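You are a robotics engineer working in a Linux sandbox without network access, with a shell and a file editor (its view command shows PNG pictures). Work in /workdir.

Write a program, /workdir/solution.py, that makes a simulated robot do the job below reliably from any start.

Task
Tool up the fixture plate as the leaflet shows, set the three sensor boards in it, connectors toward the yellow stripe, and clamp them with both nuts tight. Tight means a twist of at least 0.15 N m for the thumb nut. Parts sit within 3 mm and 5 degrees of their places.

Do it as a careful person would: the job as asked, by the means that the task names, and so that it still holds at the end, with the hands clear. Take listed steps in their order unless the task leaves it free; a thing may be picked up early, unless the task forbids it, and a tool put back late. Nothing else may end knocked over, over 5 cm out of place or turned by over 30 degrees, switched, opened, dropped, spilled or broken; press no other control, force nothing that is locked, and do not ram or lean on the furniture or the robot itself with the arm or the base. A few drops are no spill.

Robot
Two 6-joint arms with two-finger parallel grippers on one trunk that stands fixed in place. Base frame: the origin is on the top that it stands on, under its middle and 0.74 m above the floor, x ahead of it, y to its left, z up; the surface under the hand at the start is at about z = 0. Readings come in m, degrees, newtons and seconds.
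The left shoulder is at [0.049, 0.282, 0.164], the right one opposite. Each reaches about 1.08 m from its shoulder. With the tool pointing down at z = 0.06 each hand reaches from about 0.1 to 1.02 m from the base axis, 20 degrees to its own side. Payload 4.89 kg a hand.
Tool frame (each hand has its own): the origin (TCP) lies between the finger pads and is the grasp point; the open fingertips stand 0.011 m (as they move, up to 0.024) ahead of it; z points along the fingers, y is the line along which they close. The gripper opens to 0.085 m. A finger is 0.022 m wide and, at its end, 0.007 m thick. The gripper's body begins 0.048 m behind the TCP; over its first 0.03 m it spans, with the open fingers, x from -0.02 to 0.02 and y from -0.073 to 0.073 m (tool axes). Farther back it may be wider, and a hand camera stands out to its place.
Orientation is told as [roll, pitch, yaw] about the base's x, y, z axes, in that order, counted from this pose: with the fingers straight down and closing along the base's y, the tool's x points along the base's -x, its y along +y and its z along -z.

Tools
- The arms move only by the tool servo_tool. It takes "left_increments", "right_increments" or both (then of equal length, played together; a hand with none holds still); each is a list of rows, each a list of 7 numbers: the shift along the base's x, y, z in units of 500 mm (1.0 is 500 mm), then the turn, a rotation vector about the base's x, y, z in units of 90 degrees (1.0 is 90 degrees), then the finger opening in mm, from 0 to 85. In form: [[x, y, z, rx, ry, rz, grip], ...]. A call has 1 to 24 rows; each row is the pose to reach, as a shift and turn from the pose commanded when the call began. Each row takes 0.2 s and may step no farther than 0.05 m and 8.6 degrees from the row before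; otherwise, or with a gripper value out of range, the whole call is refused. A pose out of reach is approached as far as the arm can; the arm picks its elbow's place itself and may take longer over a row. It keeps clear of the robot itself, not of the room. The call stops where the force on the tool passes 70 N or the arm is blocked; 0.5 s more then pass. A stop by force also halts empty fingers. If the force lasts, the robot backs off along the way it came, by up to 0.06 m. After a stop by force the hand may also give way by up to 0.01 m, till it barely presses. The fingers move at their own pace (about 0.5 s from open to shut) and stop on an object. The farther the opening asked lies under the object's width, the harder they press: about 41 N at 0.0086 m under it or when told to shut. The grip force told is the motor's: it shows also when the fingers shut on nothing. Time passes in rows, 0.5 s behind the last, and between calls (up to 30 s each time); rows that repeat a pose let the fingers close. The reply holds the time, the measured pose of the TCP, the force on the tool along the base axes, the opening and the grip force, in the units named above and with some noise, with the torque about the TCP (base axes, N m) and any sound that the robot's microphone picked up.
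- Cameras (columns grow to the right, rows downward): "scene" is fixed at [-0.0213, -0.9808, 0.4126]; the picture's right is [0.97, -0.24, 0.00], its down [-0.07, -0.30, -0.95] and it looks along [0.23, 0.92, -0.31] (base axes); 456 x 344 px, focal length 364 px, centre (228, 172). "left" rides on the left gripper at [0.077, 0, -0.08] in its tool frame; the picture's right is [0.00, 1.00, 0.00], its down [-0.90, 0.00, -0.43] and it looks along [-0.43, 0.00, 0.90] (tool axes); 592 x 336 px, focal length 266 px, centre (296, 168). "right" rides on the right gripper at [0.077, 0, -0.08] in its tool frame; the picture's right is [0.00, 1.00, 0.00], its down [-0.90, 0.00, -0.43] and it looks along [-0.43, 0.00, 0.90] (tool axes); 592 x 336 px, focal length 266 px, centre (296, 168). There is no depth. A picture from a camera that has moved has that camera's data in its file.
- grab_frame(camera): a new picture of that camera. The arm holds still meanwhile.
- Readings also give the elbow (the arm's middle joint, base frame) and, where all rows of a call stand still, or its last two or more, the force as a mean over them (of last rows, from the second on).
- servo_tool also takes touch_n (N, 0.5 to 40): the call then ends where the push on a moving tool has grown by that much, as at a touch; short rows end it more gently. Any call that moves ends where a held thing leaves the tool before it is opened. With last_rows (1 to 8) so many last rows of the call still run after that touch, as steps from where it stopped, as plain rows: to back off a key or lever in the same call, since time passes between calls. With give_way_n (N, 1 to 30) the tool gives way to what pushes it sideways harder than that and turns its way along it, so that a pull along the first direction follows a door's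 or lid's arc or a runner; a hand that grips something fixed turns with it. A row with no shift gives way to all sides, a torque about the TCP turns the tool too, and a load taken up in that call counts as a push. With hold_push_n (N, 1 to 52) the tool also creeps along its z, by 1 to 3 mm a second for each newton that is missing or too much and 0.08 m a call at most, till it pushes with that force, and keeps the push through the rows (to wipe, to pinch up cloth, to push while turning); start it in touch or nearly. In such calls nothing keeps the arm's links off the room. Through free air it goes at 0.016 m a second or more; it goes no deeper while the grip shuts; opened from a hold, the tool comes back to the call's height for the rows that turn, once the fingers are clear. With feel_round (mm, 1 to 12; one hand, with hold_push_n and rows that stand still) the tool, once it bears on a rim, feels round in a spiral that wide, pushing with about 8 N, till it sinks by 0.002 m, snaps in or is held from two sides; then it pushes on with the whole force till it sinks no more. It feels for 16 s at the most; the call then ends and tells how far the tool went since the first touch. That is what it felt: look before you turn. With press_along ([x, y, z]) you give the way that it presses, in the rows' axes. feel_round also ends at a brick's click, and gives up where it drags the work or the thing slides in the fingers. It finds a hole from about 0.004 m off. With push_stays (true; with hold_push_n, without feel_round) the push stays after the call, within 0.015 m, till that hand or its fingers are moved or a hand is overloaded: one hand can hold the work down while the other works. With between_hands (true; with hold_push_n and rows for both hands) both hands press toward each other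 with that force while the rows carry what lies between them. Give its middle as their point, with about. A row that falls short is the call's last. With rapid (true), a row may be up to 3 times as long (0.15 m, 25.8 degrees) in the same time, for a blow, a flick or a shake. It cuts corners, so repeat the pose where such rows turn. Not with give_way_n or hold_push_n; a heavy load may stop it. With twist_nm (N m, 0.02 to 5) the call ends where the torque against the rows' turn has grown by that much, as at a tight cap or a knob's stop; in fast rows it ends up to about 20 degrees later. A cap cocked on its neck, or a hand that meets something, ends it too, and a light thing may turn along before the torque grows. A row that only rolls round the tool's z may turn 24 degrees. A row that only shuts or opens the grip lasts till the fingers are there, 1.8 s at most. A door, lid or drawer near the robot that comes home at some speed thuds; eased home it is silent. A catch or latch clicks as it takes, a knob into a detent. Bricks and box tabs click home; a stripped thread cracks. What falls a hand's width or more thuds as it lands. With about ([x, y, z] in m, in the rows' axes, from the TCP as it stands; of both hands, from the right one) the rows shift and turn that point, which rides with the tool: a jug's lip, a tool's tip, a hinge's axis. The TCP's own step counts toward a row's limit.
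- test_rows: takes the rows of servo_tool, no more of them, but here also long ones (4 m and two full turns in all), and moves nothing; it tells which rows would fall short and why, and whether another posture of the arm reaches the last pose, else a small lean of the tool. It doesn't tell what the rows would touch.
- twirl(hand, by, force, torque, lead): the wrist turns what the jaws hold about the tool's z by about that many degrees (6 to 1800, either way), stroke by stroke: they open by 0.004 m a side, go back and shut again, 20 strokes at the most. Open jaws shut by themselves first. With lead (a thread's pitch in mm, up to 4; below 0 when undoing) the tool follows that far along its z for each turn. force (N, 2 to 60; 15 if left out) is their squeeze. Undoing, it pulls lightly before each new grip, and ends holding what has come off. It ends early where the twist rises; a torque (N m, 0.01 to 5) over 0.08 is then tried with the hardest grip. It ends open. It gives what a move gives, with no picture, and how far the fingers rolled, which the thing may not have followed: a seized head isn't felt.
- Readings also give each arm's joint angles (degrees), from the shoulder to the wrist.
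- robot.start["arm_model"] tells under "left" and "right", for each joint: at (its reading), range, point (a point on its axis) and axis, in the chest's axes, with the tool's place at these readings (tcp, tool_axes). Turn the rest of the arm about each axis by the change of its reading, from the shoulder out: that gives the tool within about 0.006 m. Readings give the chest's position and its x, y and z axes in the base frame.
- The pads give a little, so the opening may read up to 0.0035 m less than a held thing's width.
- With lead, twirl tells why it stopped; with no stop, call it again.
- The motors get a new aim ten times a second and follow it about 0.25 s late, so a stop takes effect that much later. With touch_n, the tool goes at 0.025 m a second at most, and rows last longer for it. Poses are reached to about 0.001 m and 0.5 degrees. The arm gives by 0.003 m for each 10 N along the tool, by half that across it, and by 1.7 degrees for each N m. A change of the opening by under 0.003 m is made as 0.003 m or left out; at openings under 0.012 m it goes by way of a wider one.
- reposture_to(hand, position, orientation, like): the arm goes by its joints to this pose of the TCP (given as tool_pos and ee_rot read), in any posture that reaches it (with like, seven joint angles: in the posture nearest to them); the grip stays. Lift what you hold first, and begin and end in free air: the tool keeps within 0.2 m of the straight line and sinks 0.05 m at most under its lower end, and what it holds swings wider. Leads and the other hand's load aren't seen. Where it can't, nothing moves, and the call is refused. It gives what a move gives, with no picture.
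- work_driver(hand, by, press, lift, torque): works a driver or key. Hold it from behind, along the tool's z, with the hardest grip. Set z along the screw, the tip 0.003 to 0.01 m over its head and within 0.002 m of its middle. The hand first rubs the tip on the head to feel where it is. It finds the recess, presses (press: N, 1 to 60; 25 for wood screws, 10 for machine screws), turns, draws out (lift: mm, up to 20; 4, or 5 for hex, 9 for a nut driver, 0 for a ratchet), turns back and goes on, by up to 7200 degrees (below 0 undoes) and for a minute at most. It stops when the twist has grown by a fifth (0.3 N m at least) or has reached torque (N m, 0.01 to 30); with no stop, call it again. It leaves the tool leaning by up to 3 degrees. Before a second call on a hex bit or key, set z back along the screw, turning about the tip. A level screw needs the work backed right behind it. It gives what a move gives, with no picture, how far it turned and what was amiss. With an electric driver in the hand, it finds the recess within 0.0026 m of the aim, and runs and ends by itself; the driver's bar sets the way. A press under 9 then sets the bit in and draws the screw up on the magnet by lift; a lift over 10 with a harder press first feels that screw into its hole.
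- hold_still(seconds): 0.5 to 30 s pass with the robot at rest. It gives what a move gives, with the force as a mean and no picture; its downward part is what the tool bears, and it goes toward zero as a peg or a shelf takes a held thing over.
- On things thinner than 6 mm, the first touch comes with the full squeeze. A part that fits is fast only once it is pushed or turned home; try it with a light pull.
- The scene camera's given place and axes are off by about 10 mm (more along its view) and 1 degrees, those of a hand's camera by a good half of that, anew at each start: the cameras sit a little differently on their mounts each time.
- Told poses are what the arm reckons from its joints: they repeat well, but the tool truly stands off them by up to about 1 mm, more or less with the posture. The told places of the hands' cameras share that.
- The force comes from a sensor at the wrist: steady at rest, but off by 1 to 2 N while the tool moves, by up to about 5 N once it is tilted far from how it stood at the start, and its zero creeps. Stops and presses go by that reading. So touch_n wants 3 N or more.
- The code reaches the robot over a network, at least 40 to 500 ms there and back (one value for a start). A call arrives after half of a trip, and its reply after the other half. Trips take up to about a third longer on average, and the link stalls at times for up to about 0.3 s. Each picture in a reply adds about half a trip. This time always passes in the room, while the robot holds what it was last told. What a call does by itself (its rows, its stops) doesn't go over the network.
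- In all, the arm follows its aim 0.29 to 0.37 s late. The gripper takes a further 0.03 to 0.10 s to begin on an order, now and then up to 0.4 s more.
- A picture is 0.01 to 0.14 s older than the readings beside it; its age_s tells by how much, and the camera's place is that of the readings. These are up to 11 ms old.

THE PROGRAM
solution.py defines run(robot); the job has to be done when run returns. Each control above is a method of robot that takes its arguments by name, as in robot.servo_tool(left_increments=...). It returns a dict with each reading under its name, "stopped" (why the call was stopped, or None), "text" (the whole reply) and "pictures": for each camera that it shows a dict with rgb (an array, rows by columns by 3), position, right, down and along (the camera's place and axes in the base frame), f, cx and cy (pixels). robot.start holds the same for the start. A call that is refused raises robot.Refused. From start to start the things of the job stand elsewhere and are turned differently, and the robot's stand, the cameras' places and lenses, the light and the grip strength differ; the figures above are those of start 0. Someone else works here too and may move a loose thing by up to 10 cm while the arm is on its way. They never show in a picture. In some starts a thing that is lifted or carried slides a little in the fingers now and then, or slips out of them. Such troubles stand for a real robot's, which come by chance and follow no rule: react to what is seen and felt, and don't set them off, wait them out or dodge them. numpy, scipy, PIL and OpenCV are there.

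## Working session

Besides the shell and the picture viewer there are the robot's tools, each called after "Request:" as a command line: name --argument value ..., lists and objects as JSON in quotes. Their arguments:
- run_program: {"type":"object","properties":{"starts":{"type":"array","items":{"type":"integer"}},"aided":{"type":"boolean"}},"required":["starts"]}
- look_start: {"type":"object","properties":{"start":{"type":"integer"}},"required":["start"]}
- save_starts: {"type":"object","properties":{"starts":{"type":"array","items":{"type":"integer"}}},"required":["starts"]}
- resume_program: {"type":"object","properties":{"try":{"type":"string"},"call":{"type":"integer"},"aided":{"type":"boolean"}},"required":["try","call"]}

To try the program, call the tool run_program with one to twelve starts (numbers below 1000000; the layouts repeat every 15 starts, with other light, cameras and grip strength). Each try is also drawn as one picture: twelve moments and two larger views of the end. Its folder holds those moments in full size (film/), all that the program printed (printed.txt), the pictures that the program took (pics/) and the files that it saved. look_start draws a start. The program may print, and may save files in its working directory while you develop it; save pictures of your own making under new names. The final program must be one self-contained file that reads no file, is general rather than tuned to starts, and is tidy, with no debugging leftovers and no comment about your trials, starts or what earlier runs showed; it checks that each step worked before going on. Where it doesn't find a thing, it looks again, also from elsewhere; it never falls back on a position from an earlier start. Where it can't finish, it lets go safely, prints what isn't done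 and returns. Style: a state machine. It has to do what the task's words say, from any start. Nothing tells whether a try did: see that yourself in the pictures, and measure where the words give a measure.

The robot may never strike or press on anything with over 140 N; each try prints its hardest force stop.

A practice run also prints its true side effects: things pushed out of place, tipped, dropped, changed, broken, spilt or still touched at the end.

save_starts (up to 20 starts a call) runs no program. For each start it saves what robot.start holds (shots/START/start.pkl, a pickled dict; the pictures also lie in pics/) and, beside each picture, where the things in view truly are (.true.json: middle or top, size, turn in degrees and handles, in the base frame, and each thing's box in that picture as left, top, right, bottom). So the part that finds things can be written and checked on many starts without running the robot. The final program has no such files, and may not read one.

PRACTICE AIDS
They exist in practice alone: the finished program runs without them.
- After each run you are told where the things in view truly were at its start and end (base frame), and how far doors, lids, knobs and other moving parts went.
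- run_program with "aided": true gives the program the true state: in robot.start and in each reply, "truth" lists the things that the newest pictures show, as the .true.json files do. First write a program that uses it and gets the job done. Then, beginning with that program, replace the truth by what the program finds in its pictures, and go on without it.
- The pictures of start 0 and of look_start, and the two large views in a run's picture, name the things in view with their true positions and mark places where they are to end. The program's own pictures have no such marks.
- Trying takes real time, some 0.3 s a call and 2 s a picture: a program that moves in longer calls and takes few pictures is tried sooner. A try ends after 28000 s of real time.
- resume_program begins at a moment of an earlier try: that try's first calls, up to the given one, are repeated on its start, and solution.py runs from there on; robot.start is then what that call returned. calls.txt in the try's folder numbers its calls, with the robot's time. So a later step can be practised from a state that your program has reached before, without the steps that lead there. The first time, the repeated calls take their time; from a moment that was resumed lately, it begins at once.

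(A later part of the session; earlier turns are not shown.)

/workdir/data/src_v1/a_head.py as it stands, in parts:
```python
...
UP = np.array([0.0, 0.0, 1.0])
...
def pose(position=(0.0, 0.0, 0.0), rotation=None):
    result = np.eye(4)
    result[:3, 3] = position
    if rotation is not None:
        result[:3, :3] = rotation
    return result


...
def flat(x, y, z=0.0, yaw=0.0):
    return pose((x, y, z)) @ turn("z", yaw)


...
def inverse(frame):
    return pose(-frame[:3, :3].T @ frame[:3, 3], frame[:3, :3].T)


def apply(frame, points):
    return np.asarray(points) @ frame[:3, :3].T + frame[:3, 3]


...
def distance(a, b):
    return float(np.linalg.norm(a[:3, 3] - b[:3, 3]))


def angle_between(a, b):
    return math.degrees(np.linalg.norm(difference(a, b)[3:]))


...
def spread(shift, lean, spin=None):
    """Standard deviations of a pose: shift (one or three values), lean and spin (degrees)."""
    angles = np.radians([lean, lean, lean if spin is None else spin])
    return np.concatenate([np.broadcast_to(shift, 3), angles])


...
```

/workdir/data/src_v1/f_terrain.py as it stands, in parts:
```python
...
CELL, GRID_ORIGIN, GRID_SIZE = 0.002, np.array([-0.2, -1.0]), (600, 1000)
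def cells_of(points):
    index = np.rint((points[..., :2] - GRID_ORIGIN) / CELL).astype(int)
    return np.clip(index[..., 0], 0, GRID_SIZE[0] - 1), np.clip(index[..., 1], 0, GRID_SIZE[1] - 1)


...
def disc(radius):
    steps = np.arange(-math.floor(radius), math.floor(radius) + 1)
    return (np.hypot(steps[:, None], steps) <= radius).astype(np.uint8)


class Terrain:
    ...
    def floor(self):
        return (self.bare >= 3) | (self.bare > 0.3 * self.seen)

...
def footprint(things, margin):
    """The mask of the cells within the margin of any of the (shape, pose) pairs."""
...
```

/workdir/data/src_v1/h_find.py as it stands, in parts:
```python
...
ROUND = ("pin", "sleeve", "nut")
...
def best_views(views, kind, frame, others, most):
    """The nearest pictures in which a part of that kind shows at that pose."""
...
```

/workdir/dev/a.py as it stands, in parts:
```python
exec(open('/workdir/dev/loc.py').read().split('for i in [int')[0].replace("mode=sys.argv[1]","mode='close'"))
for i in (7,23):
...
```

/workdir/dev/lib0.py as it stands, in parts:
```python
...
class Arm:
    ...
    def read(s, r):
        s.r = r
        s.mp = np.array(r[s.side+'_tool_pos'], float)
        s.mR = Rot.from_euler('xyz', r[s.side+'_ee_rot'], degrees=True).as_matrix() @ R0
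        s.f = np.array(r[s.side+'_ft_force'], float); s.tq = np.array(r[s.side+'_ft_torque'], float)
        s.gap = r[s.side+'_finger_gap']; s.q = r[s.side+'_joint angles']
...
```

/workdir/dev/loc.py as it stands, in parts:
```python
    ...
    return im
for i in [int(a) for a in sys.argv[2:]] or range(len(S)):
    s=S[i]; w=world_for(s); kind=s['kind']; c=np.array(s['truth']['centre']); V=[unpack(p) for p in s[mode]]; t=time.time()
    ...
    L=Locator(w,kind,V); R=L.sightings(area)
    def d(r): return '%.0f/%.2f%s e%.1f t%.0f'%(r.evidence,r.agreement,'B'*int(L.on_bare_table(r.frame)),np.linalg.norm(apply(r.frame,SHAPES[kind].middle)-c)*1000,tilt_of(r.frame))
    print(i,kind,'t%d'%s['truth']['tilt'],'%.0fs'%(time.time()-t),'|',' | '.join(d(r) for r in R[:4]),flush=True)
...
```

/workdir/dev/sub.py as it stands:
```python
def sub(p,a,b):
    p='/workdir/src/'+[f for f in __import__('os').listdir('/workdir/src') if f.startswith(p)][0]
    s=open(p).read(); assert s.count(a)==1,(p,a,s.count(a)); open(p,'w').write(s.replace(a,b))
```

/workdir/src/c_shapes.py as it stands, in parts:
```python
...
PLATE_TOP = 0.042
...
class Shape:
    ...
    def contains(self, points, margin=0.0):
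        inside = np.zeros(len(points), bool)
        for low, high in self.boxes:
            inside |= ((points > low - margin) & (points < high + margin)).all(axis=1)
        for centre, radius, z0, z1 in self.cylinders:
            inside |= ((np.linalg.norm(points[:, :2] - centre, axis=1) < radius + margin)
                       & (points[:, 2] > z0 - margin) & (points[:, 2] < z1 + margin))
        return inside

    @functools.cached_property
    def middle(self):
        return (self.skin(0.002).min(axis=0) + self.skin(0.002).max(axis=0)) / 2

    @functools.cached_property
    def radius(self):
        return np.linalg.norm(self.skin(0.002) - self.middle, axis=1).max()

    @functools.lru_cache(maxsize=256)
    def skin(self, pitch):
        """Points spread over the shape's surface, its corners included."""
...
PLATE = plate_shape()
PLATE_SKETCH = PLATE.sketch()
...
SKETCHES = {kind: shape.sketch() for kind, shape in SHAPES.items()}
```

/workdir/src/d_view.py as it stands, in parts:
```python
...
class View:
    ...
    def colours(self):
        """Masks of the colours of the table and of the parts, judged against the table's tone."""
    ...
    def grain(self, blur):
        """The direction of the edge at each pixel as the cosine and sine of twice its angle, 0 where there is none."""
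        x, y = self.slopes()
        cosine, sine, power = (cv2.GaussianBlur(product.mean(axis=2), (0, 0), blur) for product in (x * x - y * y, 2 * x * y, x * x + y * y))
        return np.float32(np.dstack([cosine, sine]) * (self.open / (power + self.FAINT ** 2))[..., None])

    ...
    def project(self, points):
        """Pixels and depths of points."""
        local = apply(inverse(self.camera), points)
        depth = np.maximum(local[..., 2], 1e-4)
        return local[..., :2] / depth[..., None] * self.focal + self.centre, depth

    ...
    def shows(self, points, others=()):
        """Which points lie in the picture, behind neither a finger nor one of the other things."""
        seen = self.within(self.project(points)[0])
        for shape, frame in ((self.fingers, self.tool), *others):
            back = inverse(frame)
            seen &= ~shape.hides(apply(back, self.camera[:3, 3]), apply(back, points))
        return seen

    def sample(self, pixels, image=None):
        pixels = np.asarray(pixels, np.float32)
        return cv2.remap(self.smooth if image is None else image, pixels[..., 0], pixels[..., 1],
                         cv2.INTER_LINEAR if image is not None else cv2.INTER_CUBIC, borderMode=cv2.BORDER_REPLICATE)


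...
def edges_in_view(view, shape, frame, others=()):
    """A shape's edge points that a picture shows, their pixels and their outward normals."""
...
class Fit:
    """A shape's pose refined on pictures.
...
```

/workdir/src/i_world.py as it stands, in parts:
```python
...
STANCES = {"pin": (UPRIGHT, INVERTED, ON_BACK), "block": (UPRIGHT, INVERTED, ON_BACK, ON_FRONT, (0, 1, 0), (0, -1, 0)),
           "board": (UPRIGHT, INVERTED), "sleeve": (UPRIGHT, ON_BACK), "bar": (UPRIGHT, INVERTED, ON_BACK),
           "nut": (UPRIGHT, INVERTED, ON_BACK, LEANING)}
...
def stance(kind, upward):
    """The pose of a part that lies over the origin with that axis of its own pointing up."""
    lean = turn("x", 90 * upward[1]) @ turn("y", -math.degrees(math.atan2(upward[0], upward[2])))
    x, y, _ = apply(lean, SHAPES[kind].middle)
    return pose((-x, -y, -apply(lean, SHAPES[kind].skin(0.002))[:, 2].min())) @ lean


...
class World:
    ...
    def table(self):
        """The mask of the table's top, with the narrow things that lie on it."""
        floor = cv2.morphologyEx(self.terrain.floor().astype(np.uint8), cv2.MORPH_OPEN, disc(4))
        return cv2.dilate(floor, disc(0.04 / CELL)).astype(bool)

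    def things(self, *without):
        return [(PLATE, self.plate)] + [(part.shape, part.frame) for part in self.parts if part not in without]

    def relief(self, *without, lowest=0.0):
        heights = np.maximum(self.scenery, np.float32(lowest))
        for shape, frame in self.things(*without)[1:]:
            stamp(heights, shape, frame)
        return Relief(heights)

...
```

```bash
cat /tmp/close.txt; echo; cat /tmp/wide.txt
```

```text
0 pin t90 2s | 12/0.48 e1.0 t85
1 nut t3 3s | 16/0.65 e2.7 t6
2 nut t180 2s | 34/0.77 e1.7 t177
3 sleeve t0 1s | 26/0.87 e0.6 t1
4 block t180 5s | 54/0.79B e0.7 t178
5 block t0 6s | 88/0.90 e1.2 t1 | 5/0.33 e22.1 t87
6 block t0 4s | 89/0.89B e0.5 t0
7 board t9 5s | 66/0.64 e4.9 t9
8 board t12 5s | 82/0.78 e3.7 t12
9 board t164 5s | 40/0.59 e0.3 t165 | 14/0.38 e24.2 t172
10 nut t58 3s | 20/0.57 e1.1 t60
11 sleeve t0 1s | 6/0.39 e1.7 t1
12 sleeve t0 1s | 29/0.94B e1.1 t0
13 sleeve t0 1s | 10/0.49 e0.7 t0
14 nut t90 3s | 11/0.45 e1.7 t87
15 nut t90 3s | 11/0.44 e4.2 t90
16 bar t180 6s | 167/0.86B e0.6 t180
17 nut t95 3s | 8/0.39 e0.4 t94
18 nut t58 2s | 14/0.47B e0.8 t61
19 pin t90 2s | 17/0.59 e0.9 t85
20 pin t90 2s | 8/0.51 e6.4 t2
21 block t0 5s | 77/0.86 e1.5 t1 | 8/0.38 e21.8 t91
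22 nut t3 2s | 21/0.76 e1.6 t6
23 board t0 4s | 91/0.82 e0.3 t3
24 block t0 4s | 88/0.87B e1.0 t1

0 pin t90 12s | 3/0.29B e185.3 t176 | 11/0.63 e4.8 t2 | 1/0.34B e230.0 t2 | 2/0.30 e227.9 t94
1 nut t3 23s | 4/0.40B e224.1 t93 | 13/0.62 e0.4 t2 | 3/0.32B e196.8 t51 | 1/0.30B e95.2 t88
2 nut t180 21s | 22/0.62 e2.4 t175 | 10/0.43B e214.9 t92 | 7/0.40B e219.9 t58 | 15/0.49 e202.3 t56
3 sleeve t0 2s | 25/0.89 e1.3 t2
4 block t180 19s | 48/0.68B e0.8 t176
5 block t0 18s | 76/0.85 e3.8 t3 | 7/0.30B e130.6 t94
6 block t0 17s | 78/0.86B e0.5 t2 | 30/0.48 e167.4 t107 | 11/0.41B e22.0 t93 | 15/0.37 e139.2 t90
7 board t9 11s | 43/0.56 e9.1 t10 | 8/0.32B e196.4 t174 | 6/0.30 e22.0 t173
8 board t12 13s | 82/0.82 e4.4 t10 | 13/0.35 e33.7 t157 | 7/0.32 e120.8 t168
9 board t164 17s | 21/0.47 e1.0 t165 | 11/0.36 e99.8 t164
10 nut t58 23s | 11/0.76B e229.6 t95 | 10/0.70B e218.6 t93 | 16/0.51 e0.2 t60 | 15/0.47 e185.4 t92
11 sleeve t0 3s | 5/0.38 e0.1 t1
12 sleeve t0 2s | 27/0.94B e1.9 t3
13 sleeve t0 4s | 6/0.40 e0.7 t0
14 nut t90 26s | 9/0.38B e245.4 t91 | 3/0.30B e202.2 t89 | 12/0.46 e276.3 t57 | 8/0.41 e264.4 t57
15 nut t90 26s | 14/0.46 e189.3 t88 | 2/0.35B e204.7 t56 | 11/0.45 e250.3 t59 | 6/0.37 e192.6 t82
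16 bar t180 192s | 176/0.90B e0.3 t180 | 105/0.64B e24.2 t172 | 101/0.63B e82.0 t178 | 99/0.64B e81.8 t179
17 nut t95 30s | 15/0.51B e186.8 t95 | 13/0.48B e221.7 t98 | 12/0.84B e144.4 t64 | 12/0.46B e200.7 t98
18 nut t58 25s | 22/0.57 e281.1 t59 | 8/0.39B e1.3 t60 | 8/0.50B e128.8 t60 | 14/0.52 e272.9 t59
19 pin t90 12s | 12/0.49 e1.0 t83 | 4/0.32 e73.7 t83
20 pin t90 12s | 4/0.61B e159.9 t86 | 2/0.28B e216.4 t70 | 9/0.54 e5.8 t7 | 4/0.31 e211.2 t174
21 block t0 27s | 70/0.79 e2.3 t1 | 24/0.42 e29.5 t89
22 nut t3 21s | 20/0.79 e3.1 t0 | 9/0.41B e225.5 t82 | 15/0.60 e88.5 t30 | 3/0.69B e220.0 t46
23 board t0 11s | 95/0.85 e0.7 t5 | 5/0.31 e27.4 t172
```

```bash
sleep 20; tail -1 /tmp/wide.txt
```

```text
24 block t0 30s | 80/0.86B e1.5 t2 | 53/0.61 e135.5 t101 | 41/0.66 e101.0 t101 | 35/0.53 e110.1 t92
```

View /workdir/dev/wide.png

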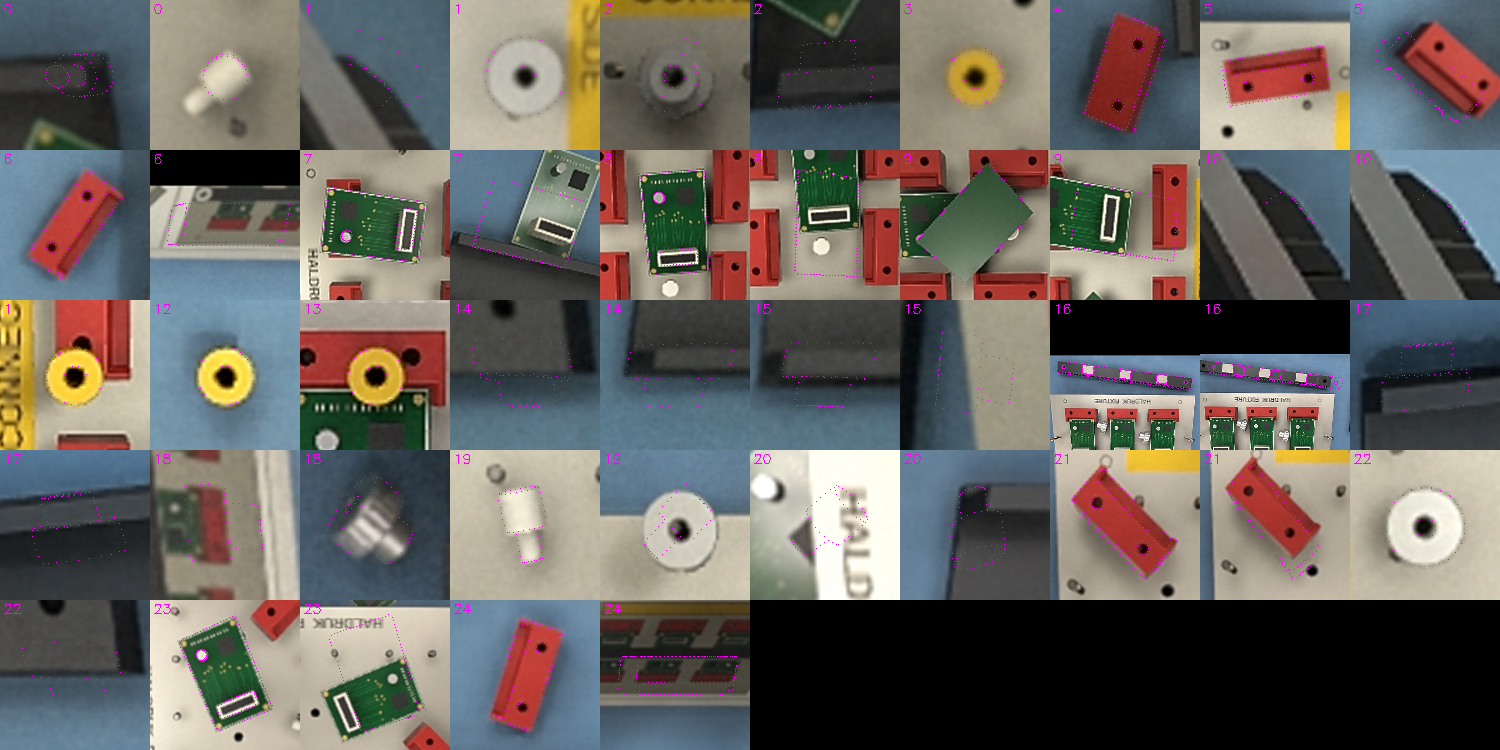

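```bash
cd /workdir && cat > src/k_locate.py <<'E'


# --------------------------------------------------------------------------------------
# Finding a part in any stance, on the table or on other things
# --------------------------------------------------------------------------------------

Sighting = collections.namedtuple("Sighting", "evidence agreement frame")


class Locator:
    """Looks for a part of one kind in some views, beside the things that are known."""

    CHANCE, TILE, GUESSES_PER_TILE, MOST_GUESSES = 0.2, 0.07, 4, 70

    def __init__(self, world, kind, views, without=()):
        self.world, self.kind, self.shape, self.views, self.without = world, kind, SKETCHES[kind], views, without
        self.others, self.grains = world.things(*without), {}
        self.known = self.others + [(PLATE_SKETCH, world.plate)]
        self.known += [(SKETCHES[part.kind], part.frame) for part in world.parts if part not in without]
        self.fills = {view: view.fill(kind) for view in views}

    def grain(self, view, blur):
        """A view's grain and, as a third layer, its weight: 0 at the robot and at the edges of known things."""
        if (view, blur) not in self.grains:
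            weight = cv2.erode(view.open.astype(np.uint8), disc(6))
            for shape, frame in self.known if view in self.views else ():
                _, pixels, normals = edges_in_view(view, shape, frame)
                along = 2.0 * normals[:, ::-1] * (1, -1)
                cv2.polylines(weight, list(np.stack([pixels - along, pixels + along], axis=1).round().astype(np.int32)), False, 0, 2)
            self.grains[view, blur] = np.float32(np.dstack([view.grain(blur), weight]) * weight[..., None])
        return self.grains[view, blur]

    def matched(self, view, frame, blur, shifts=np.zeros((1, 3)), others=(), most=1000):
        """For each shift of the part: how many of its edge points agree with a view's grain, and how many are in sight.

        A grain that runs one way throughout, as along some long edge, counts for nothing.
        """
        edges, _, normals = edges_in_view(view, self.shape, frame, others)
        if not len(edges):
            return np.zeros((2, len(shifts)))
        some = np.unique(np.linspace(0, len(edges) - 1, min(most, len(edges))).round().astype(int))
        back, (x, y) = inverse(view.camera), normals[some].T
        local = np.float32(apply(back @ frame, edges[some, :3]))[:, None] + np.float32(shifts @ back[:3, :3].T)
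        found = view.sample(local[..., :2] * (np.float32(view.focal) / local[..., 2:]) + np.float32(view.centre), self.grain(view, blur))
        ways = np.float32([x * x - y * y, 2 * x * y])
        ways -= ways.mean(axis=1, keepdims=True) * (self.kind in ROUND)
        return np.array([ways[0] @ found[..., 0] + ways[1] @ found[..., 1], found[..., 2].sum(axis=0)]) * len(edges) / len(some)

    def judged(self, views, frame, blur=0.5):
        """A pose with the evidence for it: each edge point counts by how much better than chance it agrees."""
        total, count = sum((self.matched(view, frame, blur, others=self.others)[:, 0] for view in views), np.zeros(2))
        return Sighting((total - self.CHANCE * count) / (len(views) + 0.5), total / (count + 10.0), frame)

    def filled(self, points, others=()):
        """For each point: the share of the views that have the part's colour there."""
        hits, seen = np.zeros(len(points)), np.full(len(points), 0.2)
        for view, fill in self.fills.items():
            shown = np.flatnonzero(view.shows(points, others))
            columns, rows = view.project(points[shown])[0].round().astype(int).T
            hits[shown] += fill[rows, columns]
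            seen[shown] += view.open[rows, columns]
        return hits / seen

    def taken(self, points):
        """Which points lie in the table or in one of the known things."""
        return np.any([points[:, 2] < 0.0] + [shape.contains(apply(inverse(frame), points)) for shape, frame in self.others], axis=0)

    def places(self, area):
        """Points (x, y and the height of the part's underside) in an area where its colour shows."""
        tops = cv2.dilate(self.world.relief(*self.without).heights, disc(min(self.shape.radius, 0.04) / CELL))
        on_plate, found = footprint([(PLATE, self.world.plate)], 0.0), []
        for level in np.concatenate([np.arange(0.0, 0.025, 0.0045), np.arange(PLATE_TOP, 0.085, 0.0035)]):
            cells = np.argwhere(area & (level < tops + 0.002) & (on_plate if level >= PLATE_TOP else ~on_plate))
            places = np.column_stack([GRID_ORIGIN + CELL * cells, np.full(len(cells), level)])
            places = places[self.filled(places + self.shape.middle[2] * UP) > 0.55]
            found.append(places[~self.taken(places + self.shape.middle[2] * UP)])
        return np.vstack(found)

    def guesses(self, places, count):
        """The poses, among all stances and yaws at some places close together, whose edges agree best."""
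        centre, found, kept = places.mean(axis=0), [], []
        views = best_views(self.views, self.kind, pose(centre), (), 4)
        for upward in STANCES[self.kind] if views else ():
            span = 1 if self.kind in ROUND and upward[0] == 0 else 180 if self.kind in ("bar", "sleeve") else 360
            for yaw in np.arange(0, span, min(15.0, math.degrees(0.0035 / self.shape.radius))):
                frame = flat(*centre, yaw) @ stance(self.kind, upward)
                total, shown = sum(self.matched(view, frame, 1.0, places - centre, most=40) for view in views)
                scores = (total - self.CHANCE * shown) / (len(views) + 0.5)
                found.append((scores.max(), upward, pose(places[scores.argmax()] - centre) @ frame))
        for score, upward, frame in sorted(found, key=lambda entry: -entry[0]):
            if len(kept) < count and not any(upward == same and distance(frame, other) < 0.008 and angle_between(frame, other) < 35
                                             for _, same, other in kept):
                kept.append((score, upward, frame))
        return kept

    def refined(self, guess, deviation):
        views = best_views(self.views, self.kind, guess, self.others, 5) or self.views[:1]
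        fit = Fit(self.shape, guess, views, deviation, (4, 3, 2, 1.5), self.others, pivot=pose(apply(guess, self.shape.middle)))
        return self.judged(views, fit.frame)

    def bonus(self, frame):
        """The evidence that lies in the place alone, as nothing used to be on the bare table."""
        clutter = (self.world.scenery[cells_of(apply(frame, self.shape.skin(0.008)))] > 0).mean()
        return 8.0 if clutter < 0.1 else 0.0 if frame[2, 3] > 0.035 else -4.0

    def possible(self, frame):
        """Whether a part could lie in that pose, and its edges are not those of things that were there all along."""
        core = apply(frame, 0.7 * self.shape.skin(0.005) + 0.3 * self.shape.middle)
        if self.taken(core).mean() > 0.3 or self.filled(core, self.others).mean() < 0.6:
            return False
        earlier = [] if self.bonus(frame) > 0 else best_views(self.world.first_views, self.kind, frame, self.others[:1], 5)
        return self.judged(earlier, frame, 1.0).agreement < 0.3

    def sightings(self, area):
        """The places in an area where the part may lie, each with its best pose, the likeliest first."""
        places, guesses, kept = self.places(area), [], []
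        if len(places):
            tiles = np.unique(np.floor((places - places.min(axis=0)) / self.TILE), axis=0, return_inverse=True)[1].ravel()
            for tile in range(tiles.max() + 1):
                guesses += self.guesses(places[tiles == tile], max(self.GUESSES_PER_TILE, 16 // (tiles.max() + 1)))
        guesses.sort(key=lambda guess: -guess[0] - self.bonus(guess[2]))
        found = [self.refined(frame, spread(0.004, 10.0)) for _, _, frame in guesses[:self.MOST_GUESSES]]
        for sighting in sorted(found, key=lambda found: -found.evidence - self.bonus(found.frame)):
            middle = apply(sighting.frame, self.shape.middle)
            if (sighting.agreement > 0.22 and all(np.linalg.norm(apply(other.frame, self.shape.middle) - middle) > 0.02 for other in kept)
                    and self.possible(sighting.frame)):
                kept.append(sighting)
        return kept
E
cat > /tmp/e.py <<'E'
exec(open('/workdir/dev/sub.py').read())
sub('d_','return np.float32(np.dstack([cosine, sine]) * (self.open / (power + self.FAINT ** 2))[..., None])','return np.dstack([cosine, sine]) / (power + self.FAINT ** 2)[..., None]')
sub('d_','''    @functools.cached_property
    def open(self):''','''    def fill(self, kind):
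        """The mask of the pixels that a part of that kind could cover, with its holes and marks."""
        grey = self.colours["pale"] | self.colours["dark"]
        light = grey & (self.smooth[..., 1] * self.balance[1] > 0.6)
        mask = {"pin": light, "nut": light, "bar": grey, "block": self.colours["red"], "sleeve": self.colours["yellow"],
                "board": self.colours["green"] | (grey & (self.smooth[..., 1] > 1.04 * self.smooth[..., 0] * self.balance[0] / self.balance[1]))}[kind]
        return cv2.morphologyEx(mask.astype(np.uint8), cv2.MORPH_CLOSE, disc(6)) & self.open

    @functools.cached_property
    def open(self):''')
s=open('/workdir/dev/loc.py').read().replace("'B'*int(L.on_bare_table(r.frame))","{8:'B',0:'P',-4:'s'}[L.bonus(r.frame)]+'f%.2f'%L.filled(apply(r.frame,0.7*L.shape.skin(0.005)+0.3*L.shape.middle),L.others).mean()").replace("range(len(S))","[k for k in range(len(S)) if k!=16 or mode=='close']")
open('/workdir/dev/loc.py','w').write(s)
E
python3 /tmp/e.py;  (python3 dev/loc.py close > /tmp/close.txt 2>&1; python3 dev/loc.py wide 17 18 19 20 22 6 24 9 > /tmp/wide2.txt 2>&1 ) &  python3 dev/loc.py wide 0 1 2 5 7 10 11 13 14 15 > /tmp/wide.txt 2>&1; wait; cat /tmp/close.txt; echo; cat /tmp/wide.txt /tmp/wide2.txt
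```

```text
0 pin t90 2s | 15/0.46Pf0.96 e1.0 t85
1 nut t3 3s | 20/0.72Pf0.96 e1.5 t7
2 nut t180 3s | 37/0.75Pf0.96 e1.7 t177
3 sleeve t0 1s | 28/0.83Pf0.96 e0.6 t1
4 block t180 6s | 62/0.83Bf0.68 e0.7 t178 | 5/0.26Bf0.92 e22.6 t91 | 3/0.24Bf0.94 e20.3 t89
5 block t0 7s | 95/0.89Pf0.96 e1.2 t1 | 9/0.34Pf0.92 e22.1 t87
6 block t0 4s | 96/0.88Bf0.96 e0.5 t0 | 4/0.24Bf0.91 e23.7 t88 | 2/0.22Bf0.90 e21.5 t91
7 board t9 5s | 91/0.89Pf0.70 e5.0 t9
8 board t12 5s | 111/0.85Pf0.80 e2.4 t10
9 board t164 6s | 57/0.78Pf0.96 e0.3 t165 | 24/0.43Pf0.87 e24.8 t170 | 4/0.25Pf0.69 e21.9 t175
10 nut t58 3s | 22/0.54Pf0.96 e1.1 t60
11 sleeve t0 1s | 17/0.84Pf0.96 e1.5 t0
12 sleeve t0 1s | 30/0.90Bf0.96 e1.1 t0
13 sleeve t0 1s | 19/0.86Pf0.96 e0.7 t0
14 nut t90 3s | 7/0.32Pf0.96 e1.7 t87
15 nut t90 3s | 11/0.39Pf0.96 e0.8 t91
16 bar t180 7s | 181/0.86Bf0.96 e0.6 t180
17 nut t95 3s | 14/0.50Pf0.96 e0.4 t94
18 nut t58 3s | 16/0.44Bf0.91 e0.8 t61
19 pin t90 2s | 19/0.55Pf0.96 e0.9 t85
20 pin t90 2s | 11/0.42Pf0.96 e0.5 t89
21 block t0 6s | 84/0.88Pf0.96 e1.5 t1 | 12/0.38Pf0.70 e21.8 t91 | 8/0.28Pf0.83 e31.1 t90
22 nut t3 3s | 24/0.80Pf0.96 e1.6 t6
23 board t0 5s | 100/0.82Pf0.77 e0.3 t3
24 block t0 4s | 95/0.86Bf0.96 e1.0 t1

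0 pin t90 13s | 13/0.45Pf0.95 e2.0 t89 | 3/0.26Pf0.75 e140.5 t170 | 2/0.25Pf0.95 e70.5 t10
1 nut t3 25s | 18/0.70Pf0.95 e0.4 t2 | 8/0.30sf0.62 e220.9 t174 | 2/0.24Pf0.90 e73.5 t37 | 3/0.24sf0.78 e199.9 t88
2 nut t180 22s | 25/0.60Pf0.95 e2.4 t175
5 block t0 22s | 83/0.83Pf0.95 e3.8 t3
7 board t9 40s | 66/0.72Pf0.72 e8.3 t12 | 28/0.56Bf0.73 e213.4 t178 | 24/0.45Pf0.77 e21.0 t161
10 nut t58 21s | 18/0.48Pf0.95 e0.2 t60 | 5/0.31Pf0.83 e168.8 t3 | 5/0.36Pf0.76 e75.8 t30 | 2/0.23Pf0.66 e201.0 t81
11 sleeve t0 3s | 17/0.84Pf0.95 e0.2 t1 | 3/0.27Pf0.73 e56.0 t83
13 sleeve t0 4s | 17/0.86Pf0.95 e0.6 t0 | 1/0.22Pf0.64 e132.5 t79
14 nut t90 26s | 5/0.28Pf0.95 e12.5 t54 | 4/0.28Pf0.74 e55.5 t80 | 2/0.30Pf0.69 e70.6 t53 | 2/0.27Pf0.78 e65.4 t176
15 nut t90 28s | 8/0.34Pf0.95 e8.8 t60 | 4/0.33Pf0.76 e51.7 t53 | 4/0.31Pf0.94 e47.7 t169 | 3/0.30Pf0.89 e121.7 t171
17 nut t95 27s | 10/0.41Pf0.95 e3.4 t90 | 2/0.23Pf0.95 e73.1 t171 | 1/0.23Pf0.91 e92.4 t90
18 nut t58 24s | 10/0.33Bf0.94 e7.4 t169 | 9/0.31sf0.62 e283.6 t171 | 5/0.30Pf0.91 e155.2 t58 | 3/0.30Pf0.89 e269.0 t60
19 pin t90 11s | 15/0.48Pf0.95 e1.0 t83 | 9/0.41Pf0.86 e66.1 t170 | 1/0.23Bf0.95 e144.8 t24
20 pin t90 13s | 13/0.41Pf0.95 e14.3 t172 | 2/0.26Bf0.91 e201.4 t4 | 9/0.46Pf0.94 e160.7 t7 | 4/0.24Pf0.94 e203.4 t178
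22 nut t3 20s | 24/0.83Pf0.95 e3.1 t0 | 22/0.79Pf0.90 e88.1 t30 | 4/0.30Bf0.73 e119.1 t59 | 8/0.32sf0.94 e215.0 t88
6 block t0 18s | 84/0.84Bf0.95 e0.5 t2 | 15/0.40Bf0.91 e22.0 t93
24 block t0 36s | 86/0.85Bf0.95 e1.5 t2 | 19/0.56Bf0.82 e227.8 t13 | 13/0.38Bf0.94 e181.0 t104
9 board t164 64s | 36/0.69Pf0.95 e1.0 t165 | 10/0.26Pf0.80 e40.4 t15
```

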